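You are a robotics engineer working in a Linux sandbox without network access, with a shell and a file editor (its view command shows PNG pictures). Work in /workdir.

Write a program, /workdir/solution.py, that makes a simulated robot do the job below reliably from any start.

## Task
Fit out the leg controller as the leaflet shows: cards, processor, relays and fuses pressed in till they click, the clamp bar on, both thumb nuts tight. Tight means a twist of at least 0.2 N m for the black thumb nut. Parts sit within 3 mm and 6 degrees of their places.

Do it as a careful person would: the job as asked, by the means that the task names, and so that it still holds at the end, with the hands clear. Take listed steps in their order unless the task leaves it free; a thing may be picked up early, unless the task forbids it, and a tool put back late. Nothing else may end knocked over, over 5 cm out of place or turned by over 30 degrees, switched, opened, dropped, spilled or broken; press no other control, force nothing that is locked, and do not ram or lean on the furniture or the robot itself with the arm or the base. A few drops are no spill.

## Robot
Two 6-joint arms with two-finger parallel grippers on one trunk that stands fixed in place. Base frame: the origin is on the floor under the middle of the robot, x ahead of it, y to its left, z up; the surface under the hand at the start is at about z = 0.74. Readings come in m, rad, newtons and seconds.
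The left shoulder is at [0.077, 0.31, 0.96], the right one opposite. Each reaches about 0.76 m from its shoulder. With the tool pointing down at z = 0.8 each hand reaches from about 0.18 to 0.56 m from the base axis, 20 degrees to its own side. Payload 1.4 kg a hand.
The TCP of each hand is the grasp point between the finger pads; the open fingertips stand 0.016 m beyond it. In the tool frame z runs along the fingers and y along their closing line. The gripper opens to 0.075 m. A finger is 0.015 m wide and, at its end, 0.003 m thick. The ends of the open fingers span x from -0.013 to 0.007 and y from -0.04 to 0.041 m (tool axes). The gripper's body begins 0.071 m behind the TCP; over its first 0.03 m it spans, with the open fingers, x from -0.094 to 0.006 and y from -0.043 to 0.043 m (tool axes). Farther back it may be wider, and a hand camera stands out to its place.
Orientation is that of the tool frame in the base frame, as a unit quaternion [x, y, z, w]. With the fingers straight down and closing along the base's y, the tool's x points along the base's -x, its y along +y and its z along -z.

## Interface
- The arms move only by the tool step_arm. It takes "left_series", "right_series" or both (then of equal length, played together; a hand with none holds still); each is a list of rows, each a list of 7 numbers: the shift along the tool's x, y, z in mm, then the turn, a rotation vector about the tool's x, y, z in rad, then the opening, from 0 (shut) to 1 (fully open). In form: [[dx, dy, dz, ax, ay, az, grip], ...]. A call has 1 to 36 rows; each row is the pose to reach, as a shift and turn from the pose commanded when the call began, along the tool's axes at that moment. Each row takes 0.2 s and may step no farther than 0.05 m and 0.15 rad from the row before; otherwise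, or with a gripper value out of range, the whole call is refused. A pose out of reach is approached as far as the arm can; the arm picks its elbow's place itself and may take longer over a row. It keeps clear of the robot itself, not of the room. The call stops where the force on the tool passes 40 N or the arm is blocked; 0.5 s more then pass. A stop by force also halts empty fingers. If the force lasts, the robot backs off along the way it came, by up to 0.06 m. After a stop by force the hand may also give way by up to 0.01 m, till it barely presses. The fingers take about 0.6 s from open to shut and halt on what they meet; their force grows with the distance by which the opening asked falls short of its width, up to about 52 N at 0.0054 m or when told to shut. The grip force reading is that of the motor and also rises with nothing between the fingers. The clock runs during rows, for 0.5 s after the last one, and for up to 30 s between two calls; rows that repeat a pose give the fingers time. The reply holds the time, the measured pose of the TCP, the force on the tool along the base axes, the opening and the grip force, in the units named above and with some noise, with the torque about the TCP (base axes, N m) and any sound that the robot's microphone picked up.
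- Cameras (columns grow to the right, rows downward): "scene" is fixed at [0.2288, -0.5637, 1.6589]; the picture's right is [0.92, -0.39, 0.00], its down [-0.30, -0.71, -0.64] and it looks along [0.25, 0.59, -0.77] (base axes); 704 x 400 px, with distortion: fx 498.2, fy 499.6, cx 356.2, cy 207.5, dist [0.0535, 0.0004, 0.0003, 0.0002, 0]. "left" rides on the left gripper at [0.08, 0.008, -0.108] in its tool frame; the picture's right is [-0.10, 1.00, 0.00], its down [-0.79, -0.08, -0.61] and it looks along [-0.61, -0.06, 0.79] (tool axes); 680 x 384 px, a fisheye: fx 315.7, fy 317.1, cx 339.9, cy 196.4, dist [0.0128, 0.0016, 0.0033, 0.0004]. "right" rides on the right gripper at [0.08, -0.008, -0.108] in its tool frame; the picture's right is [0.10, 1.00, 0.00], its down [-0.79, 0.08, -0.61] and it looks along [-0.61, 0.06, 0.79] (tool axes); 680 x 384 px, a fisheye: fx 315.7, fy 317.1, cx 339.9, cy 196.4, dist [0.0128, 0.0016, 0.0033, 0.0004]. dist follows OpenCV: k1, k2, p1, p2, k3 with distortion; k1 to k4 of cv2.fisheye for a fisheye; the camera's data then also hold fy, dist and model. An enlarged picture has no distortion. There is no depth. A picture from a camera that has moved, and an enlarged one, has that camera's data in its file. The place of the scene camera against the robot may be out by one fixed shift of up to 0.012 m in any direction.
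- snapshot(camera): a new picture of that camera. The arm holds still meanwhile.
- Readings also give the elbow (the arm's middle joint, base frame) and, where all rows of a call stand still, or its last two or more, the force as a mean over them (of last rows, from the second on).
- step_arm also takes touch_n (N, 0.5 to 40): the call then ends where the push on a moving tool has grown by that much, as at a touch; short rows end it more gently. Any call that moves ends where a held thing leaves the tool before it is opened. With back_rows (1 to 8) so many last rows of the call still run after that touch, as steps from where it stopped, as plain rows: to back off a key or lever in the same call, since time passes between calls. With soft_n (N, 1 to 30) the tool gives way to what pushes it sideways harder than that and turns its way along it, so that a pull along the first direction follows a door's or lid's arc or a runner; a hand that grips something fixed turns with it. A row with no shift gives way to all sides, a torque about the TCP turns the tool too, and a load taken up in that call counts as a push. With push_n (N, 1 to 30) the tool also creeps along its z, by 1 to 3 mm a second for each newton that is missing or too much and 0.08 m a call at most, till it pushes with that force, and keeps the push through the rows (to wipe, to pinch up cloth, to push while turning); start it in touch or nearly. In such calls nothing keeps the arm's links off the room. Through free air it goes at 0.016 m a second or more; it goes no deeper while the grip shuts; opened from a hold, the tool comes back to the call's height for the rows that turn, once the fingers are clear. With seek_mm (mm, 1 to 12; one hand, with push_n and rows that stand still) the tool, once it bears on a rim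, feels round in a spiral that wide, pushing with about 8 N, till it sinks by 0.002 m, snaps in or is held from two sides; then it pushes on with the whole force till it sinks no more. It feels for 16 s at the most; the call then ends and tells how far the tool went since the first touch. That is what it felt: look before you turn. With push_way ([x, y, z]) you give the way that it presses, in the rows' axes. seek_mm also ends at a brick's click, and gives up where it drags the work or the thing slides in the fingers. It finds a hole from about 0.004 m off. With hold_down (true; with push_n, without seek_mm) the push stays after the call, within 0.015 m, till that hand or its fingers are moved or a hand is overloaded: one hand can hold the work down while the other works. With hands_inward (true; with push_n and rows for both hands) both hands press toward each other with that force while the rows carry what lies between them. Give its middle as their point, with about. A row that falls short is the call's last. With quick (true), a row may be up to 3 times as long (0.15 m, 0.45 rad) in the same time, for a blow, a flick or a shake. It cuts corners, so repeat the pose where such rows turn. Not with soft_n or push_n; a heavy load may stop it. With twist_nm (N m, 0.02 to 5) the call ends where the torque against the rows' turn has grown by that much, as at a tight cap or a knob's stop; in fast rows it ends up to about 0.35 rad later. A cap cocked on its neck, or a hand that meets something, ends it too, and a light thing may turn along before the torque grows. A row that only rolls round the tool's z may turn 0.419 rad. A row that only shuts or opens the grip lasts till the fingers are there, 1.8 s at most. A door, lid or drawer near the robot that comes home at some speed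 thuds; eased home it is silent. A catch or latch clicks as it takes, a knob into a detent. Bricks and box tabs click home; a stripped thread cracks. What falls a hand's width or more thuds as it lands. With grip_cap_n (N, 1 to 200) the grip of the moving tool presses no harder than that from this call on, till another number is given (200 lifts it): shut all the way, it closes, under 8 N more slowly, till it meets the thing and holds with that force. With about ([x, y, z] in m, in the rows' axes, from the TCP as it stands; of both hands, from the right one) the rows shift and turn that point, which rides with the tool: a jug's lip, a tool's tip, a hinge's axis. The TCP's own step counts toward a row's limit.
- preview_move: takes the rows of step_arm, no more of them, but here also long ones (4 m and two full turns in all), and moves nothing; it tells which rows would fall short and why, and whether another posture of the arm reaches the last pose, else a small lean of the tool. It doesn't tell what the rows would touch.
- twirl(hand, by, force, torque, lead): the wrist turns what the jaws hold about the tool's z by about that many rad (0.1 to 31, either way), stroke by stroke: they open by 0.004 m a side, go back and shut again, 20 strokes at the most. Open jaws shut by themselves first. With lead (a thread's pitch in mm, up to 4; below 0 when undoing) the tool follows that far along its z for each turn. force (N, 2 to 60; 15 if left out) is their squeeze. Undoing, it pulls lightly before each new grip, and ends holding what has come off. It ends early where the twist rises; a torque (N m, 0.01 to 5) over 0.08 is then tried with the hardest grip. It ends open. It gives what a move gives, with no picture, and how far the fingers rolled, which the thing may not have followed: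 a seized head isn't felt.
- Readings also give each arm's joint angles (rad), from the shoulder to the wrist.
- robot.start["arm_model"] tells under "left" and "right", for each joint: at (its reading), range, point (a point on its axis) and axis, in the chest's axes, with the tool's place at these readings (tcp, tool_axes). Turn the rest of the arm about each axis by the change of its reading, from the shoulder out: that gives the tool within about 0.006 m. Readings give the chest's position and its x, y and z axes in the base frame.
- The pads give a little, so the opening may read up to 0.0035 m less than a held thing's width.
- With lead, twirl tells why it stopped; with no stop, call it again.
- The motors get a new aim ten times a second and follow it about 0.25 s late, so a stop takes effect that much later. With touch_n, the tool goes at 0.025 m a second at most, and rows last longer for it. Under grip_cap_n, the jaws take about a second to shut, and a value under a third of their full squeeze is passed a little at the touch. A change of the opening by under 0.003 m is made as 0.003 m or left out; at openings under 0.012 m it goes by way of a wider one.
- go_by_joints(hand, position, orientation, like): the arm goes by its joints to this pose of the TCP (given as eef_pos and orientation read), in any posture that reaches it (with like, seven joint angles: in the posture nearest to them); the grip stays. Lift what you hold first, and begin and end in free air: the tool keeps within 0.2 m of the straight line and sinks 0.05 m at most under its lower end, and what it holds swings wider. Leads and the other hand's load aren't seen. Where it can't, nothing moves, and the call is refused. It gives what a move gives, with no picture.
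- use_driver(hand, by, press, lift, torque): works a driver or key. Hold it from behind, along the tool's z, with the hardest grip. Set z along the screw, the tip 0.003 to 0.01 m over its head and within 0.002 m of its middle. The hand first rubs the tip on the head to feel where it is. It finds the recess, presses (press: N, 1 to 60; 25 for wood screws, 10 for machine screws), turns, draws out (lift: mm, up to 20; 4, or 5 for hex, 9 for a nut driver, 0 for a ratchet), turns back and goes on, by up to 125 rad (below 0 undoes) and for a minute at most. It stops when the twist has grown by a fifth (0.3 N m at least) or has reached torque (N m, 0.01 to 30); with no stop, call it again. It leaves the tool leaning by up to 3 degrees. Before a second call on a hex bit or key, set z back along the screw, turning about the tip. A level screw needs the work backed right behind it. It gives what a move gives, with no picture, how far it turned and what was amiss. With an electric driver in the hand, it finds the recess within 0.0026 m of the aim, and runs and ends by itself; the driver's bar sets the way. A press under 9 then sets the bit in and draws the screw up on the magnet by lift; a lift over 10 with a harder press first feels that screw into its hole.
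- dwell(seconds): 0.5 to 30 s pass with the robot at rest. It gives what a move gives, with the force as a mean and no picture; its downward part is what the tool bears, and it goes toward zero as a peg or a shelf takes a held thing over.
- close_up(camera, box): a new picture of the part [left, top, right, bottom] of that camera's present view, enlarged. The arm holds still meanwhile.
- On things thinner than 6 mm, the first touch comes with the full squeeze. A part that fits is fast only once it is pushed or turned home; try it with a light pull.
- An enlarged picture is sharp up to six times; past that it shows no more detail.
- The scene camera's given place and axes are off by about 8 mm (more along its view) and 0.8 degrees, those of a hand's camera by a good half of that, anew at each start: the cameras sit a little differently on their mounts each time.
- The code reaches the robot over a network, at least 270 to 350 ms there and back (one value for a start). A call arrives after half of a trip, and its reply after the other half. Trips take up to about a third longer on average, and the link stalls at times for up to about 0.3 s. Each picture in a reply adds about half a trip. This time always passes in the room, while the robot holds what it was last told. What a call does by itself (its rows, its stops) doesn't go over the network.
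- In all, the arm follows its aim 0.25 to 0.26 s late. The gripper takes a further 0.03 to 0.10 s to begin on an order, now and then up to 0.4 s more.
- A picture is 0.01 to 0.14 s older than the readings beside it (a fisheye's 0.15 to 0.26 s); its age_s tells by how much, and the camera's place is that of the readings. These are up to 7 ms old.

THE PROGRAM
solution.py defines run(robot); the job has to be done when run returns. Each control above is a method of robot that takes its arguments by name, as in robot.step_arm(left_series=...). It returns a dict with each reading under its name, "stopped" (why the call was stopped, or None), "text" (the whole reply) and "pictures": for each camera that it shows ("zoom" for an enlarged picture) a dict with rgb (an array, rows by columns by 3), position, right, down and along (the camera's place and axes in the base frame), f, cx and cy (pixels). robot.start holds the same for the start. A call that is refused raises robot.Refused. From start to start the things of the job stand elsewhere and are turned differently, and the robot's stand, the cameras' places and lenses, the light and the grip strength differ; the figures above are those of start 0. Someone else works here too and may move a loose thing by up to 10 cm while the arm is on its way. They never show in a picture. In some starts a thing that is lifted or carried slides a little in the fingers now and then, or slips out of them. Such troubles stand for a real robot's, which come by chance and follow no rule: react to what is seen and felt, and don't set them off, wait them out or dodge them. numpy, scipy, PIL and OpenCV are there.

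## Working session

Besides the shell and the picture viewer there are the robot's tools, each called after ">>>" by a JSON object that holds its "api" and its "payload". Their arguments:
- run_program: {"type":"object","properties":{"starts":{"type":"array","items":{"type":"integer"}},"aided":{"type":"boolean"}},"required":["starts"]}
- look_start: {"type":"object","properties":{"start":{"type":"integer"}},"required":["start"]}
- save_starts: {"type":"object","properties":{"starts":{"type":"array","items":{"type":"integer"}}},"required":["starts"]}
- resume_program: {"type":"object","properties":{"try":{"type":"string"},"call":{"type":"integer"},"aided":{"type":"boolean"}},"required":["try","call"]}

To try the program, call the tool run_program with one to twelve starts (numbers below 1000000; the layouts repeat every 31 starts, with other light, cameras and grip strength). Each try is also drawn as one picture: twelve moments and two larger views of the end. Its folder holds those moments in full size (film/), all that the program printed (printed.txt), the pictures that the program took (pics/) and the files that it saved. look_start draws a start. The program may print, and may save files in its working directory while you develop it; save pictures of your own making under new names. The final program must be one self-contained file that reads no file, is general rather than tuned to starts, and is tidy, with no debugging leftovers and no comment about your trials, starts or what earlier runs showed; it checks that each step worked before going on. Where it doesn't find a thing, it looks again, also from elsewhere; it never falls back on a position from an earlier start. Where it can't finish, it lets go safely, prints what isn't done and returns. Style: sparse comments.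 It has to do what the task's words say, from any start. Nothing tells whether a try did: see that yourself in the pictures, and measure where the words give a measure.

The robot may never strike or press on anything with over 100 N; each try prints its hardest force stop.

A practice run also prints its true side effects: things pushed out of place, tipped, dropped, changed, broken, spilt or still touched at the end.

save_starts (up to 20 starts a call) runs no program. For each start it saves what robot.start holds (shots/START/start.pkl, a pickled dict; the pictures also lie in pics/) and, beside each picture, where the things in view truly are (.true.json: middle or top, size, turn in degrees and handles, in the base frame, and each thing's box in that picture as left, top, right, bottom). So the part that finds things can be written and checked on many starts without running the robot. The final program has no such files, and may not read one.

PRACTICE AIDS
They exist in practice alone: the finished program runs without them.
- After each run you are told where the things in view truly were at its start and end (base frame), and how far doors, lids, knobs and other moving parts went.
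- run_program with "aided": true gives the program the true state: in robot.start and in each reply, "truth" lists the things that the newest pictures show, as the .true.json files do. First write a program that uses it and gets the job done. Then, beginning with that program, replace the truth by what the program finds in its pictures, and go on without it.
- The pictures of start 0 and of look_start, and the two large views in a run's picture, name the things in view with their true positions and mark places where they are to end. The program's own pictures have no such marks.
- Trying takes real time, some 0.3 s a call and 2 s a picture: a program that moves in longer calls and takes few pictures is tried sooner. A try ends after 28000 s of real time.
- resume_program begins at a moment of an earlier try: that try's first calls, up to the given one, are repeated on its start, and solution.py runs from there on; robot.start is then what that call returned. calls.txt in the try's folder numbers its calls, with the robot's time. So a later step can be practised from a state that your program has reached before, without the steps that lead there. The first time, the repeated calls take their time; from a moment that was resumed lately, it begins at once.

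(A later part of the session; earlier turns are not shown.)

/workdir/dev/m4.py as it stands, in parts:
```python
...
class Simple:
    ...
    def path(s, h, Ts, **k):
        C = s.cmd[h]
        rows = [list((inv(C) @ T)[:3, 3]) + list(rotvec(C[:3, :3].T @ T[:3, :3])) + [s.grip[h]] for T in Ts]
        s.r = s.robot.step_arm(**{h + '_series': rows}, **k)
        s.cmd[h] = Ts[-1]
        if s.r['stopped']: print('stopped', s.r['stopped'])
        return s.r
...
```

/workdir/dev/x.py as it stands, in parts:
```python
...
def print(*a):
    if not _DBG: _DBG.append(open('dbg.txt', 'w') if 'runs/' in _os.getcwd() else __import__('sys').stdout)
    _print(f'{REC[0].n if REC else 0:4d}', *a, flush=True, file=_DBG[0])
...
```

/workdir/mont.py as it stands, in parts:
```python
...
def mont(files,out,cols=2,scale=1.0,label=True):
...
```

>>> {"api": "run_program", "payload": {"starts": [148,149,150,151,152,153,154,314,330,339,320,340], "aided": false}}

```text
start 148: the program ran to its end; ended at 2708 s after 1212 calls; force stops 0; side effects: none; picture: runs/068_start148/film.png
truly, at the start (base frame, m): leg controller chassis middle [0.491, 0.028, 0.785], turned 166.0 degrees; orange clamp bar middle [0.546, 0.33, 0.763], turned -87.0 degrees; purple motor card middle [0.476, 0.408, 0.775], turned -87.0 degrees; purple motor card middle [0.478, 0.352, 0.775], turned -87.0 degrees; purple motor card middle [0.481, 0.296, 0.775], turned -87.0 degrees; purple motor card middle [0.484, 0.24, 0.775], turned -87.0 degrees; yellow blade fuse middle [0.403, -0.341, 0.744], turned -154.0 degrees; green blade fuse middle [0.501, -0.169, 0.755], turned 167.0 degrees; orange blade fuse middle [0.568, -0.385, 0.744], turned -59.0 degrees; red blade fuse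 middle [0.468, -0.202, 0.768], turned -90.0 degrees; blue power relay middle [0.582, -0.261, 0.762], turned 126.0 degrees; blue power relay middle [0.59, -0.318, 0.762], turned -1.0 degrees; red processor module middle [0.555, -0.158, 0.764], turned -90.0 degrees; black thumb nut middle [0.595, 0.286, 0.758], turned 131.0 degrees; black thumb nut middle [0.62, 0.238, 0.758], turned 44.0 degrees; motor card board middle [0.538, 0.33, 0.753], turned -87.0 degrees
truly, at the end (base frame, m): leg controller chassis middle [0.491, 0.028, 0.785], turned 166.0 degrees; orange clamp bar middle [0.481, -0.012, 0.814], turned -15.0 degrees; purple motor card middle [0.495, -0.016, 0.787], turned 166.0 degrees; purple motor card middle [0.53, -0.025, 0.787], turned 166.0 degrees; purple motor card middle [0.46, -0.007, 0.787], turned 166.0 degrees; purple motor card middle [0.425, 0.002, 0.787], turned 166.0 degrees; yellow blade fuse middle [0.599, 0.039, 0.78], turned -14.0 degrees; green blade fuse middle [0.574, 0.046, 0.78], turned -14.0 degrees; orange blade fuse middle [0.549, 0.053, 0.78], turned -14.0 degrees; red blade fuse middle [0.523, 0.059, 0.78], turned -14.0 degrees; blue power relay middle [0.403, 0.09, 0.781], turned -14.0 degrees; blue power relay middle [0.44, 0.081, 0.781], turned 166.0 degrees; red processor module middle [0.483, 0.07, 0.776], turned 166.0 degrees; black thumb nut middle [0.577, -0.037, 0.825], turned -135.0 degrees; black thumb nut middle [0.383, 0.013, 0.825], turned 24.0 degrees; motor card board middle [0.537, 0.33, 0.753], turned -87.0 degrees
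The leg controller is fitted out.

start 149: the program ran to its end; ended at 2670 s after 1192 calls; force stops 0; side effects: none; picture: runs/068_start149/film.png
truly, at the start (base frame, m): leg controller chassis middle [0.497, 0.001, 0.785], turned -9.0 degrees; orange clamp bar middle [0.538, 0.28, 0.763], turned -90.0 degrees; purple motor card middle [0.472, 0.361, 0.775], turned -90.0 degrees; purple motor card middle [0.472, 0.305, 0.775], turned -90.0 degrees; purple motor card middle [0.472, 0.249, 0.775], turned -90.0 degrees; purple motor card middle [0.472, 0.193, 0.775], turned -90.0 degrees; yellow blade fuse middle [0.609, -0.25, 0.755], turned -86.0 degrees; green blade fuse middle [0.434, -0.265, 0.755], turned 118.0 degrees; orange blade fuse middle [0.605, -0.386, 0.755], turned 51.0 degrees; red blade fuse middle [0.434, -0.142, 0.751], turned 90.0 degrees; blue power relay middle [0.545, -0.398, 0.762], turned -81.0 degrees; blue power relay middle [0.497, -0.327, 0.762], turned 85.0 degrees; red processor module middle [0.511, -0.198, 0.763], turned -168.0 degrees; black thumb nut middle [0.451, 0.147, 0.752], turned 0.0 degrees; black thumb nut middle [0.475, 0.394, 0.758], turned 88.0 degrees; motor card board middle [0.53, 0.28, 0.753], turned -90.0 degrees
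truly, at the end (base frame, m): leg controller chassis middle [0.496, 0.003, 0.785], turned -8.0 degrees; orange clamp bar middle [0.502, 0.044, 0.814], turned -8.0 degrees; purple motor card middle [0.522, 0.041, 0.787], turned -8.0 degrees; purple motor card middle [0.558, 0.037, 0.787], turned -8.0 degrees; purple motor card middle [0.486, 0.047, 0.787], turned -8.0 degrees; purple motor card middle [0.451, 0.052, 0.787], turned -8.0 degrees; yellow blade fuse middle [0.39, -0.021, 0.78], turned 172.0 degrees; green blade fuse middle [0.415, -0.025, 0.78], turned 172.0 degrees; orange blade fuse middle [0.441, -0.028, 0.78], turned 172.0 degrees; red blade fuse middle [0.467, -0.031, 0.78], turned 172.0 degrees; blue power relay middle [0.552, -0.043, 0.782], turned -8.0 degrees; blue power relay middle [0.59, -0.048, 0.781], turned 172.0 degrees; red processor module middle [0.509, -0.038, 0.776], turned -8.0 degrees; black thumb nut middle [0.601, 0.031, 0.825], turned 19.0 degrees; black thumb nut middle [0.403, 0.058, 0.825], turned 116.0 degrees; fuse and relay board middle [0.53, -0.28, 0.753], turned -90.0 degrees
The leg controller is fitted out.

start 150: the program ran to its end; ended at 2664 s after 1176 calls; force stops 0; side effects: none; picture: runs/068_start150/film.png
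truly, at the start (base frame, m): leg controller chassis middle [0.52, 0.061, 0.785], turned -93.0 degrees; orange clamp bar middle [0.538, 0.33, 0.763], turned -90.0 degrees; purple motor card middle [0.472, 0.412, 0.775], turned -90.0 degrees; purple motor card middle [0.472, 0.356, 0.775], turned -90.0 degrees; purple motor card middle [0.472, 0.3, 0.775], turned -90.0 degrees; purple motor card middle [0.461, 0.208, 0.758], turned 90.0 degrees; yellow blade fuse middle [0.41, -0.218, 0.756], turned 178.0 degrees; green blade fuse middle [0.468, -0.146, 0.768], turned -90.0 degrees; orange blade fuse middle [0.572, -0.194, 0.755], turned 49.0 degrees; red blade fuse middle [0.483, -0.078, 0.744], turned 112.0 degrees; blue power relay middle [0.437, -0.33, 0.762], turned -179.0 degrees; blue power relay middle [0.574, -0.379, 0.751], turned -172.0 degrees; red processor module middle [0.555, -0.158, 0.764], turned -90.0 degrees; black thumb nut middle [0.594, 0.218, 0.758], turned -141.0 degrees; black thumb nut middle [0.609, 0.469, 0.753], turned -176.0 degrees; motor card board middle [0.53, 0.33, 0.753], turned -90.0 degrees
truly, at the end (base frame, m): leg controller chassis middle [0.521, 0.06, 0.785], turned -93.0 degrees; orange clamp bar middle [0.562, 0.058, 0.814], turned 87.0 degrees; purple motor card middle [0.566, 0.109, 0.787], turned -93.0 degrees; purple motor card middle [0.562, 0.037, 0.787], turned -93.0 degrees; purple motor card middle [0.564, 0.073, 0.787], turned -93.0 degrees; purple motor card middle [0.559, 0.001, 0.787], turned -93.0 degrees; yellow blade fuse middle [0.489, 0.164, 0.78], turned -93.0 degrees; green blade fuse middle [0.487, 0.138, 0.78], turned -93.0 degrees; orange blade fuse middle [0.486, 0.112, 0.78], turned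 87.0 degrees; red blade fuse middle [0.484, 0.086, 0.78], turned -93.0 degrees; blue power relay middle [0.479, 0.0, 0.781], turned -93.0 degrees; blue power relay middle [0.477, -0.038, 0.781], turned 87.0 degrees; red processor module middle [0.482, 0.044, 0.776], turned -93.0 degrees; black thumb nut middle [0.569, 0.157, 0.825], turned 170.0 degrees; black thumb nut middle [0.557, -0.042, 0.825], turned -83.0 degrees; motor card board middle [0.53, 0.33, 0.753], turned -90.0 degrees
The leg controller is fitted out.

start 151: the program ran to its end; ended at 2814 s after 1244 calls; force stops 0; side effects: none; picture: runs/068_start151/film.png
truly, at the start (base frame, m): leg controller chassis middle [0.474, 0.112, 0.785], turned 159.0 degrees; orange clamp bar middle [0.539, 0.389, 0.763], turned -80.0 degrees; purple motor card middle [0.46, 0.457, 0.775], turned -80.0 degrees; purple motor card middle [0.47, 0.403, 0.775], turned -79.0 degrees; purple motor card middle [0.489, 0.381, 0.762], turned -79.0 degrees; purple motor card middle [0.49, 0.292, 0.775], turned -80.0 degrees; yellow blade fuse middle [0.461, -0.289, 0.755], turned 148.0 degrees; green blade fuse middle [0.547, -0.039, 0.749], turned 135.0 degrees; orange blade fuse middle [0.413, -0.174, 0.756], turned -167.0 degrees; red blade fuse middle [0.497, -0.126, 0.755], turned 127.0 degrees; blue power relay middle [0.591, -0.194, 0.762], turned 176.0 degrees; blue power relay middle [0.511, -0.303, 0.762], turned -94.0 degrees; red processor module middle [0.486, -0.025, 0.753], turned -113.0 degrees; black thumb nut middle [0.43, 0.505, 0.751], turned 126.0 degrees; black thumb nut middle [0.621, 0.284, 0.758], turned 159.0 degrees; fuse and relay board middle [0.53, -0.18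, 0.753], turned -90.0 degrees
truly, at the end (base frame, m): leg controller chassis middle [0.473, 0.112, 0.785], turned 159.0 degrees; orange clamp bar middle [0.458, 0.072, 0.814], turned -21.0 degrees; purple motor card middle [0.472, 0.067, 0.787], turned 159.0 degrees; purple motor card middle [0.439, 0.08, 0.787], turned 159.0 degrees; purple motor card middle [0.506, 0.053, 0.787], turned 159.0 degrees; purple motor card middle [0.405, 0.093, 0.787], turned 159.0 degrees; yellow blade fuse middle [0.582, 0.11, 0.78], turned -21.0 degrees; green blade fuse middle [0.558, 0.119, 0.781], turned 159.0 degrees; orange blade fuse middle [0.534, 0.129, 0.78], turned 159.0 degrees; red blade fuse middle [0.51, 0.138, 0.78], turned 159.0 degrees; blue power relay middle [0.429, 0.17, 0.781], turned -21.0 degrees; blue power relay middle [0.394, 0.184, 0.781], turned -21.0 degrees; red processor module middle [0.47, 0.154, 0.776], turned 159.0 degrees; black thumb nut middle [0.365, 0.109, 0.825], turned -13.0 degrees; black thumb nut middle [0.551, 0.036, 0.825], turned 59.0 degrees; motor card board middle [0.531, 0.387, 0.753], turned -80.0 degrees
The leg controller is fitted out.

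start 152: the program ran to its end; ended at 2772 s after 1214 calls; force stops 0; side effects: none; picture: runs/068_start152/film.png
truly, at the start (base frame, m): leg controller chassis middle [0.52, 0.05, 0.785], turned -90.0 degrees; orange clamp bar middle [0.538, 0.33, 0.763], turned -90.0 degrees; purple motor card middle [0.472, 0.411, 0.775], turned -90.0 degrees; purple motor card middle [0.472, 0.355, 0.775], turned -90.0 degrees; purple motor card middle [0.472, 0.299, 0.775], turned -90.0 degrees; purple motor card middle [0.483, 0.197, 0.752], turned -89.0 degrees; yellow blade fuse middle [0.397, -0.321, 0.744], turned -164.0 degrees; green blade fuse middle [0.455, -0.098, 0.749], turned 88.0 degrees; orange blade fuse middle [0.488, -0.286, 0.755], turned 171.0 degrees; red blade fuse middle [0.492, -0.223, 0.755], turned 47.0 degrees; blue power relay middle [0.587, -0.368, 0.755], turned -101.0 degrees; blue power relay middle [0.581, -0.281, 0.762], turned 119.0 degrees; red processor module middle [0.516, -0.096, 0.756], turned 77.0 degrees; black thumb nut middle [0.58, 0.435, 0.758], turned -54.0 degrees; black thumb nut middle [0.586, 0.211, 0.758], turned 52.0 degrees; motor card board middle [0.53, 0.33, 0.753], turned -90.0 degrees
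truly, at the end (base frame, m): leg controller chassis middle [0.52, 0.05, 0.785], turned -90.0 degrees; orange clamp bar middle [0.563, 0.049, 0.814], turned 90.0 degrees; purple motor card middle [0.562, 0.065, 0.787], turned -90.0 degrees; purple motor card middle [0.562, 0.029, 0.787], turned -90.0 degrees; purple motor card middle [0.562, 0.101, 0.787], turned -90.0 degrees; purple motor card middle [0.562, -0.007, 0.787], turned -90.0 degrees; yellow blade fuse middle [0.482, 0.152, 0.78], turned -90.0 degrees; green blade fuse middle [0.482, 0.126, 0.78], turned -90.0 degrees; orange blade fuse middle [0.482, 0.1, 0.78], turned -90.0 degrees; red blade fuse middle [0.482, 0.074, 0.78], turned 90.0 degrees; blue power relay middle [0.482, -0.05, 0.781], turned 90.0 degrees; blue power relay middle [0.482, -0.012, 0.781], turned -90.0 degrees; red processor module middle [0.482, 0.032, 0.776], turned -90.0 degrees; black thumb nut middle [0.562, 0.15, 0.825], turned -140.0 degrees; black thumb nut middle [0.562, -0.05, 0.825], turned -150.0 degrees; motor card board middle [0.53, 0.33, 0.753], turned -90.0 degrees
The leg controller is fitted out.

start 153: the program ran to its end; ended at 2923 s after 1328 calls; force stops 0; side effects: none; picture: runs/068_start153/film.png
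truly, at the start (base frame, m): leg controller chassis middle [0.521, 0.049, 0.785], turned 79.0 degrees; orange clamp bar middle [0.588, 0.33, 0.763], turned -90.0 degrees; purple motor card middle [0.522, 0.411, 0.775], turned -90.0 degrees; purple motor card middle [0.522, 0.355, 0.775], turned -90.0 degrees; purple motor card middle [0.463, 0.316, 0.75], turned 180.0 degrees; purple motor card middle [0.463, 0.27, 0.752], turned 174.0 degrees; yellow blade fuse middle [0.544, -0.361, 0.752], turned -90.0 degrees; green blade fuse middle [0.545, -0.229, 0.755], turned 108.0 degrees; orange blade fuse middle [0.591, -0.269, 0.755], turned 48.0 degrees; red blade fuse middle [0.479, -0.129, 0.755], turned 165.0 degrees; blue power relay middle [0.615, -0.117, 0.762], turned 92.0 degrees; blue power relay middle [0.62, -0.358, 0.762], turned -84.0 degrees; red processor module middle [0.605, -0.158, 0.764], turned -90.0 degrees; black thumb nut middle [0.502, 0.452, 0.758], turned -63.0 degrees; black thumb nut middle [0.628, 0.229, 0.758], turned -30.0 degrees; motor card board middle [0.58, 0.33, 0.753], turned -90.0 degrees
truly, at the end (base frame, m): leg controller chassis middle [0.522, 0.049, 0.785], turned 79.0 degrees; orange clamp bar middle [0.48, 0.058, 0.814], turned 78.0 degrees; purple motor card middle [0.485, 0.078, 0.787], turned 79.0 degrees; purple motor card middle [0.492, 0.113, 0.787], turned 79.0 degrees; purple motor card middle [0.477, 0.043, 0.787], turned 79.0 degrees; purple motor card middle [0.47, 0.007, 0.787], turned 79.0 degrees; yellow blade fuse middle [0.539, -0.058, 0.78], turned 79.0 degrees; green blade fuse middle [0.544, -0.032, 0.78], turned -101.0 degrees; orange blade fuse middle [0.549, -0.007, 0.78], turned -101.0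 degrees; red blade fuse middle [0.554, 0.019, 0.78], turned -101.0 degrees; blue power relay middle [0.579, 0.14, 0.781], turned 79.0 degrees; blue power relay middle [0.571, 0.103, 0.781], turned 79.0 degrees; red processor module middle [0.562, 0.06, 0.776], turned 79.0 degrees; black thumb nut middle [0.5, 0.156, 0.825], turned 68.0 degrees; black thumb nut middle [0.461, -0.04, 0.825], turned -146.0 degrees; motor card board middle [0.58, 0.33, 0.753], turned -90.0 degrees
The leg controller is fitted out.

start 154: the program ran to its end; ended at 2719 s after 1179 calls; force stops 0; side effects: none; picture: runs/068_start154/film.png
truly, at the start (base frame, m): leg controller chassis middle [0.514, -0.035, 0.785], turned -93.0 degrees; orange clamp bar middle [0.538, 0.23, 0.763], turned -90.0 degrees; purple motor card middle [0.472, 0.312, 0.775], turned -90.0 degrees; purple motor card middle [0.472, 0.256, 0.775], turned -90.0 degrees; purple motor card middle [0.472, 0.2, 0.775], turned -90.0 degrees; purple motor card middle [0.491, 0.176, 0.762], turned -90.0 degrees; yellow blade fuse middle [0.587, -0.319, 0.755], turned 24.0 degrees; green blade fuse middle [0.446, -0.175, 0.744], turned 91.0 degrees; orange blade fuse middle [0.572, -0.189, 0.75], turned 91.0 degrees; red blade fuse middle [0.449, -0.267, 0.755], turned 69.0 degrees; blue power relay middle [0.533, -0.474, 0.751], turned 78.0 degrees; blue power relay middle [0.477, -0.454, 0.762], turned -73.0 degrees; red processor module middle [0.555, -0.258, 0.764], turned -90.0 degrees; black thumb nut middle [0.582, 0.3, 0.758], turned 97.0 degrees; black thumb nut middle [0.647, 0.103, 0.747], turned 74.0 degrees; fuse and relay board middle [0.53, -0.33, 0.753], turned -90.0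 degrees
truly, at the end (base frame, m): leg controller chassis middle [0.515, -0.035, 0.785], turned -93.0 degrees; orange clamp bar middle [0.556, -0.037, 0.814], turned -93.0 degrees; purple motor card middle [0.559, 0.014, 0.787], turned -93.0 degrees; purple motor card middle [0.555, -0.058, 0.787], turned -93.0 degrees; purple motor card middle [0.557, -0.022, 0.787], turned -93.0 degrees; purple motor card middle [0.554, -0.094, 0.787], turned -93.0 degrees; yellow blade fuse middle [0.482, 0.068, 0.78], turned 87.0 degrees; green blade fuse middle [0.481, 0.042, 0.78], turned 87.0 degrees; orange blade fuse middle [0.48, 0.016, 0.78], turned -93.0 degrees; red blade fuse middle [0.478, -0.01, 0.78], turned -93.0 degrees; blue power relay middle [0.472, -0.133, 0.781], turned -93.0 degrees; blue power relay middle [0.473, -0.095, 0.781], turned -93.0 degrees; red processor module middle [0.476, -0.052, 0.776], turned -93.0 degrees; black thumb nut middle [0.562, 0.062, 0.825], turned 82.0 degrees; black thumb nut middle [0.552, -0.137, 0.825], turned -3.0 degrees; fuse and relay board middle [0.53, -0.33, 0.753], turned -90.0 degrees
The leg controller is fitted out.

start 314: the program ran to its end; ended at 2585 s after 1161 calls; force stops 0; side effects: none; picture: runs/068_start314/film.png
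truly, at the start (base frame, m): leg controller chassis middle [0.566, 0.139, 0.785], turned -89.0 degrees; orange clamp bar middle [0.539, 0.425, 0.763], turned -91.0 degrees; purple motor card middle [0.474, 0.507, 0.775], turned -91.0 degrees; purple motor card middle [0.474, 0.451, 0.775], turned -91.0 degrees; purple motor card middle [0.465, 0.295, 0.752], turned -88.0 degrees; purple motor card middle [0.416, 0.353, 0.752], turned -1.0 degrees; yellow blade fuse middle [0.412, -0.252, 0.749], turned 168.0 degrees; green blade fuse middle [0.531, -0.02, 0.755], turned -112.0 degrees; orange blade fuse middle [0.591, -0.096, 0.755], turned -112.0 degrees; red blade fuse middle [0.449, -0.002, 0.755], turned 90.0 degrees; blue power relay middle [0.599, -0.237, 0.762], turned -97.0 degrees; blue power relay middle [0.47, -0.184, 0.762], turned -79.0 degrees; red processor module middle [0.514, -0.093, 0.764], turned 134.0 degrees; black thumb nut middle [0.475, 0.573, 0.753], turned 9.0 degrees; black thumb nut middle [0.598, 0.461, 0.758], turned -143.0 degrees; motor card board middle [0.531, 0.425, 0.753], turned -91.0 degrees
truly, at the end (base frame, m): leg controller chassis middle [0.531, 0.146, 0.785], turned -90.0 degrees; orange clamp bar middle [0.573, 0.146, 0.814], turned 90.0 degrees; purple motor card middle [0.573, 0.162, 0.787], turned -90.0 degrees; purple motor card middle [0.573, 0.198, 0.787], turned -90.0 degrees; purple motor card middle [0.572, 0.126, 0.787], turned -90.0 degrees; purple motor card middle [0.572, 0.09, 0.787], turned -90.0 degrees; yellow blade fuse middle [0.493, 0.248, 0.78], turned 90.0 degrees; green blade fuse middle [0.493, 0.222, 0.78], turned -90.0 degrees; orange blade fuse middle [0.493, 0.196, 0.78], turned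 90.0 degrees; red blade fuse middle [0.493, 0.17, 0.78], turned -90.0 degrees; blue power relay middle [0.492, 0.046, 0.781], turned -90.0 degrees; blue power relay middle [0.492, 0.084, 0.781], turned 90.0 degrees; red processor module middle [0.493, 0.129, 0.777], turned -90.0 degrees; black thumb nut middle [0.572, 0.046, 0.825], turned -89.0 degrees; black thumb nut middle [0.573, 0.246, 0.825], turned 89.0 degrees; motor card board middle [0.531, 0.425, 0.753], turned -91.0 degrees
The leg controller is fitted out.

start 330: the program ran to its end; ended at 3050 s after 1297 calls; force stops 0; side effects: none; picture: runs/068_start330/film.png
truly, at the start (base frame, m): leg controller chassis middle [0.507, -0.076, 0.785], turned 170.0 degrees; orange clamp bar middle [0.551, 0.228, 0.763], turned -80.0 degrees; purple motor card middle [0.472, 0.297, 0.775], turned -80.0 degrees; purple motor card middle [0.482, 0.242, 0.775], turned -80.0 degrees; purple motor card middle [0.503, 0.211, 0.774], turned -49.0 degrees; purple motor card middle [0.5, 0.132, 0.775], turned -80.0 degrees; yellow blade fuse middle [0.563, -0.204, 0.755], turned 123.0 degrees; green blade fuse middle [0.513, -0.322, 0.755], turned 8.0 degrees; orange blade fuse middle [0.394, -0.236, 0.744], turned -177.0 degrees; red blade fuse middle [0.445, -0.266, 0.755], turned 84.0 degrees; blue power relay middle [0.437, -0.452, 0.762], turned -115.0 degrees; blue power relay middle [0.609, -0.472, 0.751], turned 10.0 degrees; red processor module middle [0.544, -0.249, 0.764], turned -88.0 degrees; black thumb nut middle [0.602, 0.277, 0.758], turned -27.0 degrees; black thumb nut middle [0.626, 0.119, 0.758], turned 171.0 degrees; fuse and relay board middle [0.522, -0.322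, 0.753], turned -88.0 degrees
truly, at the end (base frame, m): leg controller chassis middle [0.475, -0.076, 0.785], turned 169.0 degrees; orange clamp bar middle [0.467, -0.118, 0.814], turned -11.0 degrees; purple motor card middle [0.411, -0.106, 0.787], turned 169.0 degrees; purple motor card middle [0.447, -0.113, 0.787], turned 169.0 degrees; purple motor card middle [0.482, -0.121, 0.787], turned 169.0 degrees; purple motor card middle [0.517, -0.128, 0.787], turned 169.0 degrees; yellow blade fuse middle [0.583, -0.059, 0.78], turned -11.0 degrees; green blade fuse middle [0.557, -0.054, 0.78], turned 169.0 degrees; orange blade fuse middle [0.532, -0.049, 0.78], turned -11.0 degrees; red blade fuse middle [0.506, -0.044, 0.781], turned 169.0 degrees; blue power relay middle [0.384, -0.02, 0.781], turned -11.0 degrees; blue power relay middle [0.422, -0.027, 0.781], turned -11.0 degrees; red processor module middle [0.465, -0.036, 0.776], turned 169.0 degrees; black thumb nut middle [0.369, -0.098, 0.825], turned -103.0 degrees; black thumb nut middle [0.565, -0.137, 0.825], turned 127.0 degrees; fuse and relay board middle [0.522, -0.322, 0.753], turned -88.0 degrees
The leg controller is fitted out.

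start 339: the program ran to its end; ended at 2424 s after 1098 calls; force stops 0; side effects: none; picture: runs/068_start339/film.png
truly, at the start (base frame, m): leg controller chassis middle [0.521, 0.049, 0.785], turned 79.0 degrees; orange clamp bar middle [0.588, 0.33, 0.763], turned -90.0 degrees; purple motor card middle [0.522, 0.412, 0.775], turned -90.0 degrees; purple motor card middle [0.522, 0.356, 0.775], turned -90.0 degrees; purple motor card middle [0.463, 0.316, 0.75], turned -180.0 degrees; purple motor card middle [0.463, 0.27, 0.752], turned 174.0 degrees; yellow blade fuse middle [0.544, -0.361, 0.752], turned -90.0 degrees; green blade fuse middle [0.545, -0.229, 0.755], turned 108.0 degrees; orange blade fuse middle [0.591, -0.269, 0.755], turned 48.0 degrees; red blade fuse middle [0.479, -0.129, 0.755], turned 165.0 degrees; blue power relay middle [0.616, -0.117, 0.762], turned 92.0 degrees; blue power relay middle [0.62, -0.358, 0.762], turned -84.0 degrees; red processor module middle [0.605, -0.158, 0.764], turned -90.0 degrees; black thumb nut middle [0.502, 0.452, 0.758], turned -63.0 degrees; black thumb nut middle [0.628, 0.229, 0.758], turned -30.0 degrees; motor card board middle [0.58, 0.33, 0.753], turned -90.0 degrees
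truly, at the end (base frame, m): leg controller chassis middle [0.521, 0.05, 0.785], turned 79.0 degrees; orange clamp bar middle [0.48, 0.057, 0.814], turned 79.0 degrees; purple motor card middle [0.491, 0.113, 0.787], turned 79.0 degrees; purple motor card middle [0.484, 0.078, 0.787], turned 79.0 degrees; purple motor card middle [0.477, 0.042, 0.787], turned 79.0 degrees; purple motor card middle [0.47, 0.007, 0.787], turned 79.0 degrees; yellow blade fuse middle [0.539, -0.058, 0.78], turned 79.0 degrees; green blade fuse middle [0.544, -0.032, 0.78], turned -101.0 degrees; orange blade fuse middle [0.549, -0.006, 0.78], turned -101.0 degrees; red blade fuse middle [0.554, 0.019, 0.78], turned -101.0 degrees; blue power relay middle [0.577, 0.141, 0.781], turned 79.0 degrees; blue power relay middle [0.57, 0.104, 0.781], turned 79.0 degrees; red processor module middle [0.562, 0.06, 0.776], turned 79.0 degrees; black thumb nut middle [0.498, 0.156, 0.825], turned -111.0 degrees; black thumb nut middle [0.461, -0.041, 0.825], turned -137.0 degrees; motor card board middle [0.58, 0.33, 0.753], turned -90.0 degrees
The leg controller is fitted out.

start 320: the program ran to its end; ended at 4248 s after 1819 calls; force stops 0; side effects: none; picture: runs/068_start320/film.png
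truly, at the start (base frame, m): leg controller chassis middle [0.513, 0.055, 0.785], turned 85.0 degrees; orange clamp bar middle [0.533, 0.338, 0.763], turned -84.0 degrees; purple motor card middle [0.459, 0.412, 0.775], turned -84.0 degrees; purple motor card middle [0.465, 0.356, 0.775], turned -84.0 degrees; purple motor card middle [0.47, 0.301, 0.775], turned -84.0 degrees; purple motor card middle [0.476, 0.245, 0.775], turned -84.0 degrees; yellow blade fuse middle [0.504, -0.3, 0.755], turned -131.0 degrees; green blade fuse middle [0.514, -0.193, 0.755], turned 7.0 degrees; orange blade fuse middle [0.429, -0.33, 0.75], turned -176.0 degrees; red blade fuse middle [0.455, -0.177, 0.755], turned 0.0 degrees; blue power relay middle [0.568, -0.338, 0.762], turned -79.0 degrees; blue power relay middle [0.571, -0.191, 0.762], turned -7.0 degrees; red processor module middle [0.547, -0.115, 0.762], turned 84.0 degrees; black thumb nut middle [0.632, 0.446, 0.747], turned -73.0 degrees; black thumb nut middle [0.423, 0.245, 0.75], turned 111.0 degrees; fuse and relay board middle [0.534, -0.229, 0.753], turned -85.0 degrees
truly, at the end (base frame, m): leg controller chassis middle [0.537, 0.111, 0.785], turned 98.0 degrees; orange clamp bar middle [0.466, 0.031, 0.789], turned 76.0 degrees; purple motor card middle [0.502, 0.053, 0.787], turned 98.0 degrees; purple motor card middle [0.487, 0.16, 0.787], turned 98.0 degrees; purple motor card middle [0.497, 0.089, 0.787], turned 98.0 degrees; purple motor card middle [0.492, 0.125, 0.787], turned 98.0 degrees; yellow blade fuse middle [0.589, 0.015, 0.78], turned -82.0 degrees; green blade fuse middle [0.586, 0.041, 0.783], turned 98.0 degrees; orange blade fuse middle [0.581, 0.067, 0.78], turned -82.0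 degrees; red blade fuse middle [0.577, 0.092, 0.78], turned -82.0 degrees; blue power relay middle [0.565, 0.177, 0.781], turned -82.0 degrees; blue power relay middle [0.559, 0.215, 0.781], turned -82.0 degrees; red processor module middle [0.571, 0.134, 0.776], turned 98.0 degrees; black thumb nut middle [0.632, 0.446, 0.747], turned -73.0 degrees; black thumb nut middle [0.423, 0.245, 0.75], turned 111.0 degrees; motor card board middle [0.515, 0.361, 0.753], turned -81.0 degrees
Giving up: no clamp bar was found
Not done: clamp bar, thumb nut, thumb nut

start 340: the program ran to its end; ended at 2478 s after 1105 calls; force stops 0; side effects: none; picture: runs/068_start340/film.png
truly, at the start (base frame, m): leg controller chassis middle [0.514, -0.035, 0.785], turned -93.0 degrees; orange clamp bar middle [0.538, 0.23, 0.763], turned -90.0 degrees; purple motor card middle [0.472, 0.312, 0.775], turned -90.0 degrees; purple motor card middle [0.472, 0.256, 0.775], turned -90.0 degrees; purple motor card middle [0.472, 0.2, 0.775], turned -90.0 degrees; purple motor card middle [0.491, 0.176, 0.762], turned -90.0 degrees; yellow blade fuse middle [0.587, -0.319, 0.755], turned 24.0 degrees; green blade fuse middle [0.446, -0.175, 0.744], turned 91.0 degrees; orange blade fuse middle [0.572, -0.189, 0.75], turned 91.0 degrees; red blade fuse middle [0.449, -0.267, 0.755], turned 69.0 degrees; blue power relay middle [0.533, -0.474, 0.751], turned 78.0 degrees; blue power relay middle [0.477, -0.454, 0.762], turned -73.0 degrees; red processor module middle [0.555, -0.258, 0.764], turned -90.0 degrees; black thumb nut middle [0.582, 0.3, 0.758], turned 97.0 degrees; black thumb nut middle [0.647, 0.103, 0.747], turned 74.0 degrees; motor card board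 middle [0.53, 0.23, 0.753], turned -90.0 degrees
truly, at the end (base frame, m): leg controller chassis middle [0.514, -0.035, 0.785], turned -93.0 degrees; orange clamp bar middle [0.557, -0.037, 0.814], turned -93.0 degrees; purple motor card middle [0.559, 0.014, 0.787], turned -93.0 degrees; purple motor card middle [0.555, -0.058, 0.787], turned -93.0 degrees; purple motor card middle [0.557, -0.022, 0.787], turned -93.0 degrees; purple motor card middle [0.553, -0.094, 0.787], turned -93.0 degrees; yellow blade fuse middle [0.481, 0.069, 0.78], turned 87.0 degrees; green blade fuse middle [0.48, 0.043, 0.78], turned 87.0 degrees; orange blade fuse middle [0.479, 0.017, 0.78], turned -93.0 degrees; red blade fuse middle [0.477, -0.009, 0.78], turned 87.0 degrees; blue power relay middle [0.471, -0.133, 0.782], turned -93.0 degrees; blue power relay middle [0.473, -0.095, 0.781], turned -93.0 degrees; red processor module middle [0.475, -0.051, 0.776], turned -93.0 degrees; black thumb nut middle [0.561, 0.062, 0.825], turned -62.0 degrees; black thumb nut middle [0.551, -0.137, 0.825], turned -1.0 degrees; fuse and relay board middle [0.53, -0.33, 0.753], turned -90.0 degrees
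The leg controller is fitted out.
```

View /workdir/runs/068_start320/film.png

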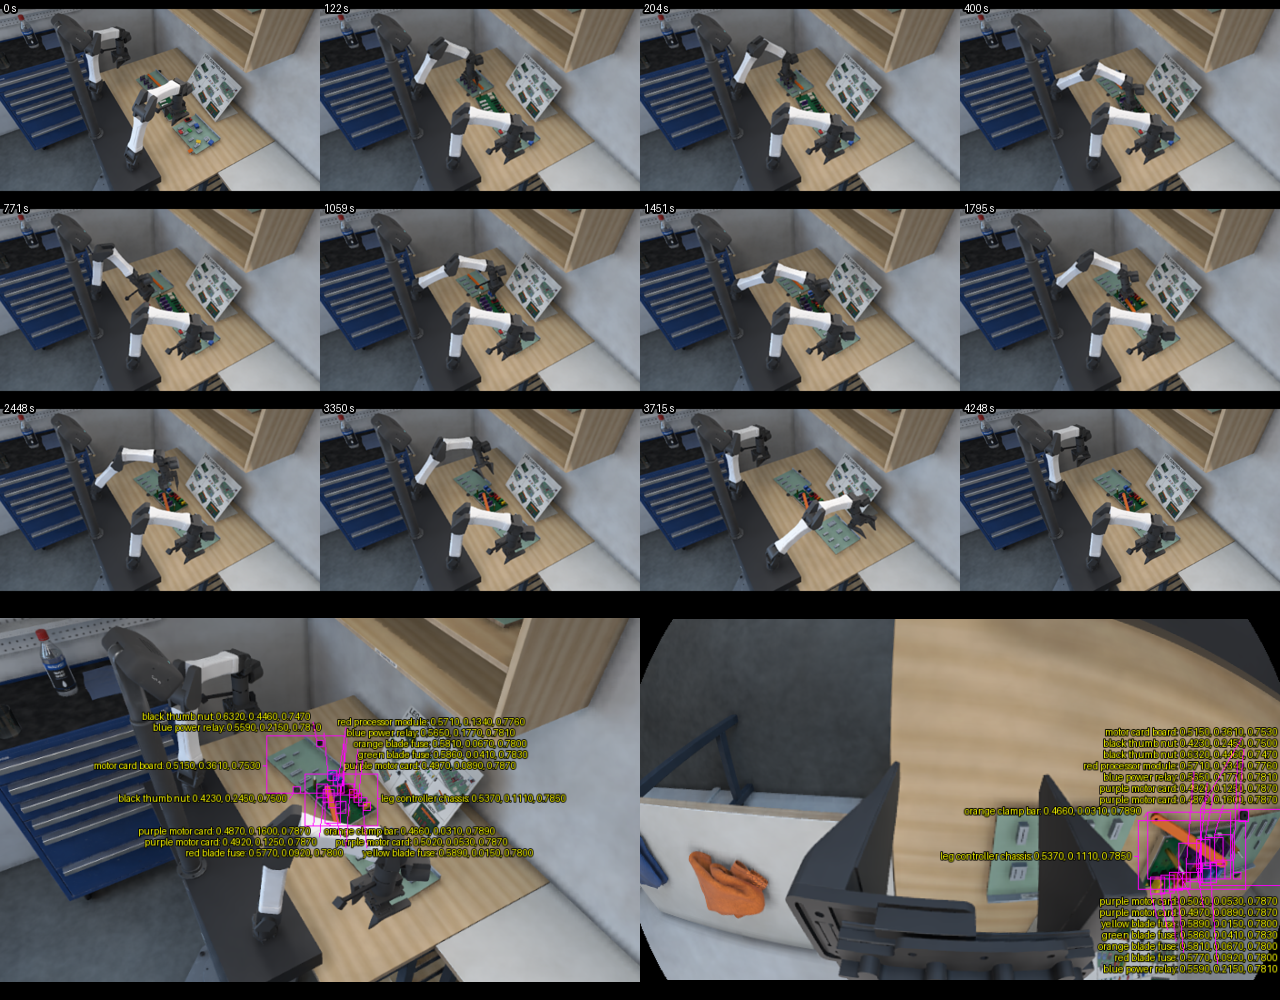

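```bash
cd /workdir; ls runs/068_start320/pics | grep png | wc -l; ls runs/068_start320/pics | grep png | tr '\n' ' ' | cut -c1-600; cat runs/068_start320/pics/$(ls runs/068_start320/pics | grep json | tail -1); grep -v -E "step_arm|close_up" runs/068_start320/calls.txt | tr '\n' ';' | cut -c1-2000; cat mont.py | head -30
```

```text
647
000_left.png 000_right.png 000_scene.png 002_zoom.png 004_zoom.png 008_zoom.png 011_zoom.png 013_zoom.png 016_zoom.png 018_zoom.png 021_zoom.png 023_zoom.png 027_zoom.png 030_zoom.png 033_zoom.png 035_zoom.png 038_zoom.png 040_zoom.png 043_zoom.png 047_zoom.png 050_zoom.png 054_zoom.png 058_zoom.png 067_zoom.png 070_zoom.png 073_zoom.png 082_zoom.png 092_zoom.png 095_zoom.png 097_zoom.png 1001_zoom.png 1003_zoom.png 1005_zoom.png 1007_zoom.png 1009_zoom.png 100_zoom.png 1011_zoom.png 1013_zoom.png 1015_zoom.png 1017_zoom.png 1019_zoom.png 1021_zoom.png 1024_zoom.png 1027_zoom.png 1029_zoom.png
{"position": [0.2661, -0.0895, 1.0233], "right": [-0.751, 0.5305, -0.3932], "down": [0.27, 0.7899, 0.5505], "along": [0.6027, 0.3073, -0.7365], "f": 428.4, "cx": 339.6, "cy": 345.5, "age_s": 0.181}567 1201.3 s go_by_joints;703 1491.9 s go_by_joints;783 1665.9 s go_by_joints;836 1794.8 s go_by_joints;
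import sys,cv2,numpy as np
def mont(files,out,cols=2,scale=1.0,label=True):
    ims=[]
    for f in files:
        im=cv2.imread(f) if isinstance(f,str) else f
        if scale!=1: im=cv2.resize(im,None,fx=scale,fy=scale,interpolation=cv2.INTER_CUBIC if scale>1 else cv2.INTER_AREA)
        if label and isinstance(f,str): cv2.putText(im,f.split('/')[-1],(5,15),0,0.5,(0,255,255),1)
        ims.append(im)
    h=max(i.shape[0] for i in ims);w=max(i.shape[1] for i in ims)
    rows=(len(ims)+cols-1)//cols
    o=np.zeros((rows*h,cols*w,3),np.uint8)
    for k,im in enumerate(ims): o[k//cols*h:k//cols*h+im.shape[0],k%cols*w:k%cols*w+im.shape[1]]=im
    cv2.imwrite(out,o)
if __name__=='__main__':
    mont(sys.argv[4:],sys.argv[1],int(sys.argv[2]),float(sys.argv[3]))
```

```bash
cd /workdir && cat > dev/mz.py <<'EOF'
import sys,glob,os,cv2
sys.path.insert(0,'/workdir')
from mont import mont
run,a,b=sys.argv[1],int(sys.argv[2]),int(sys.argv[3])
cols=int(sys.argv[4]) if len(sys.argv)>4 else 5
fs=sorted((int(os.path.basename(f).split('_')[0]),f) for f in glob.glob(f'/workdir/runs/{run}/pics/*_zoom.png'))
fs=[f for n,f in fs if a<=n<=b]
print([os.path.basename(f)[:-9] for f in fs])
mont(fs,'/workdir/tmp/a.png',cols,1500/cols/cv2.imread(fs[0]).shape[1])
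EOF
python3 -m dev.mz 068_start320 690 860 7
```

```text
['695', '706', '708', '710', '713', '722', '724', '726', '730', '741', '744', '748', '756', '760', '767', '775', '786', '788', '790', '793', '801', '803', '805', '809', '821', '823', '826', '838', '842', '848', '850', '852', '854', '858']
```

View /workdir/tmp/a.png

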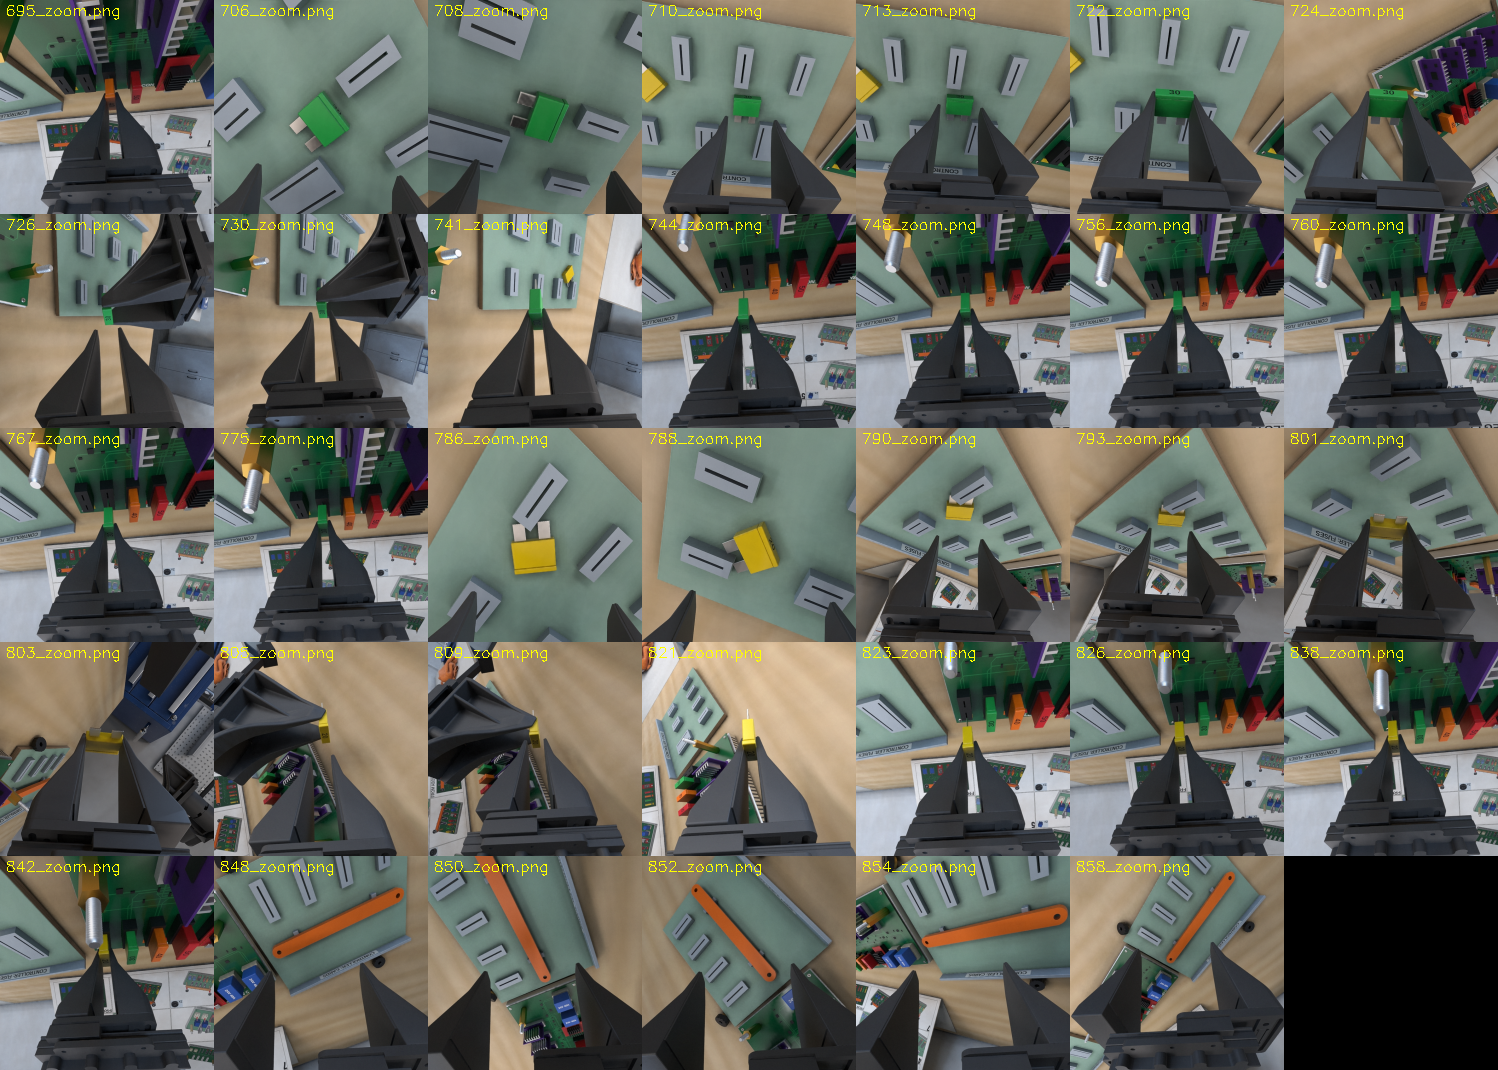

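```bash
cd /workdir && python3 -m dev.mz 068_start320 756 848 4 >/dev/null; python3 - <<'EOF'
import sys
sys.path.insert(0,'/workdir')
from mont import mont
mont([f'/workdir/runs/068_start320/pics/{n}_zoom.png' for n in (767,775,826,838,842,848)],'/workdir/tmp/b.png',3,0.72)
EOF
python3 -m dev.mz 068_start320 856 1000 8; sed -n 765,850p runs/068_start320/calls.txt | tr '\n' ';'
```

```text
['858', '861', '863', '865', '867', '869', '872', '875', '883', '885', '888', '897', '902', '904', '906', '908', '912', '914', '916', '918', '920', '922', '924', '926', '928', '930', '932', '935', '938', '940', '942', '944', '946', '948', '950', '952', '954', '956', '958', '960', '962', '965', '967', '969', '971', '973', '975', '977', '982', '984', '986', '988', '990', '992', '994', '997', '999']
765 1624.9 s close_up;766 1626.6 s step_arm;767 1628.6 s step_arm;768 1628.9 s close_up;769 1630.7 s step_arm;770 1632.3 s step_arm;771 1633.8 s step_arm;772 1635.3 s step_arm;773 1636.5 s step_arm;774 1637.9 s step_arm;775 1639.1 s step_arm;776 1640.4 s step_arm;777 1642.2 s step_arm;778 1645.4 s step_arm;779 1648.0 s step_arm;780 1648.3 s close_up;781 1651.7 s step_arm;782 1664.9 s step_arm;783 1665.9 s go_by_joints;784 1666.2 s close_up;785 1667.6 s step_arm;786 1668.8 s step_arm;787 1670.0 s step_arm;788 1672.0 s step_arm;789 1677.1 s step_arm;790 1677.3 s close_up;791 1682.6 s step_arm;792 1682.8 s close_up;793 1686.6 s step_arm;794 1686.9 s close_up;795 1693.0 s step_arm;796 1693.3 s close_up;797 1694.8 s step_arm;798 1696.0 s step_arm;799 1699.9 s step_arm;800 1700.2 s close_up;801 1704.5 s step_arm;802 1704.8 s close_up;803 1708.6 s step_arm;804 1708.8 s close_up;805 1713.1 s step_arm;806 1713.4 s close_up;807 1719.0 s step_arm;808 1719.3 s close_up;809 1724.2 s step_arm;810 1724.5 s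 close_up;811 1733.5 s step_arm;812 1734.9 s step_arm;813 1735.2 s close_up;814 1737.0 s step_arm;815 1739.4 s step_arm;816 1739.7 s close_up;817 1741.5 s step_arm;818 1743.0 s step_arm;819 1744.4 s step_arm;820 1746.4 s step_arm;821 1747.6 s step_arm;822 1750.6 s step_arm;823 1753.6 s step_arm;824 1753.9 s close_up;825 1762.3 s step_arm;826 1762.6 s close_up;827 1764.8 s step_arm;828 1766.8 s step_arm;829 1767.1 s close_up;830 1769.2 s step_arm;831 1771.2 s step_arm;832 1772.4 s step_arm;833 1773.6 s step_arm;834 1774.8 s step_arm;835 1793.8 s step_arm;836 1794.8 s go_by_joints;837 1795.1 s close_up;838 1797.0 s step_arm;839 1798.2 s step_arm;840 1800.8 s step_arm;841 1804.0 s step_arm;842 1804.3 s close_up;843 1808.4 s step_arm;844 1808.7 s close_up;845 1814.3 s step_arm;846 1814.6 s close_up;847 1818.9 s step_arm;848 1819.2 s close_up;849 1821.0 s step_arm;850 1822.2 s step_arm;
```

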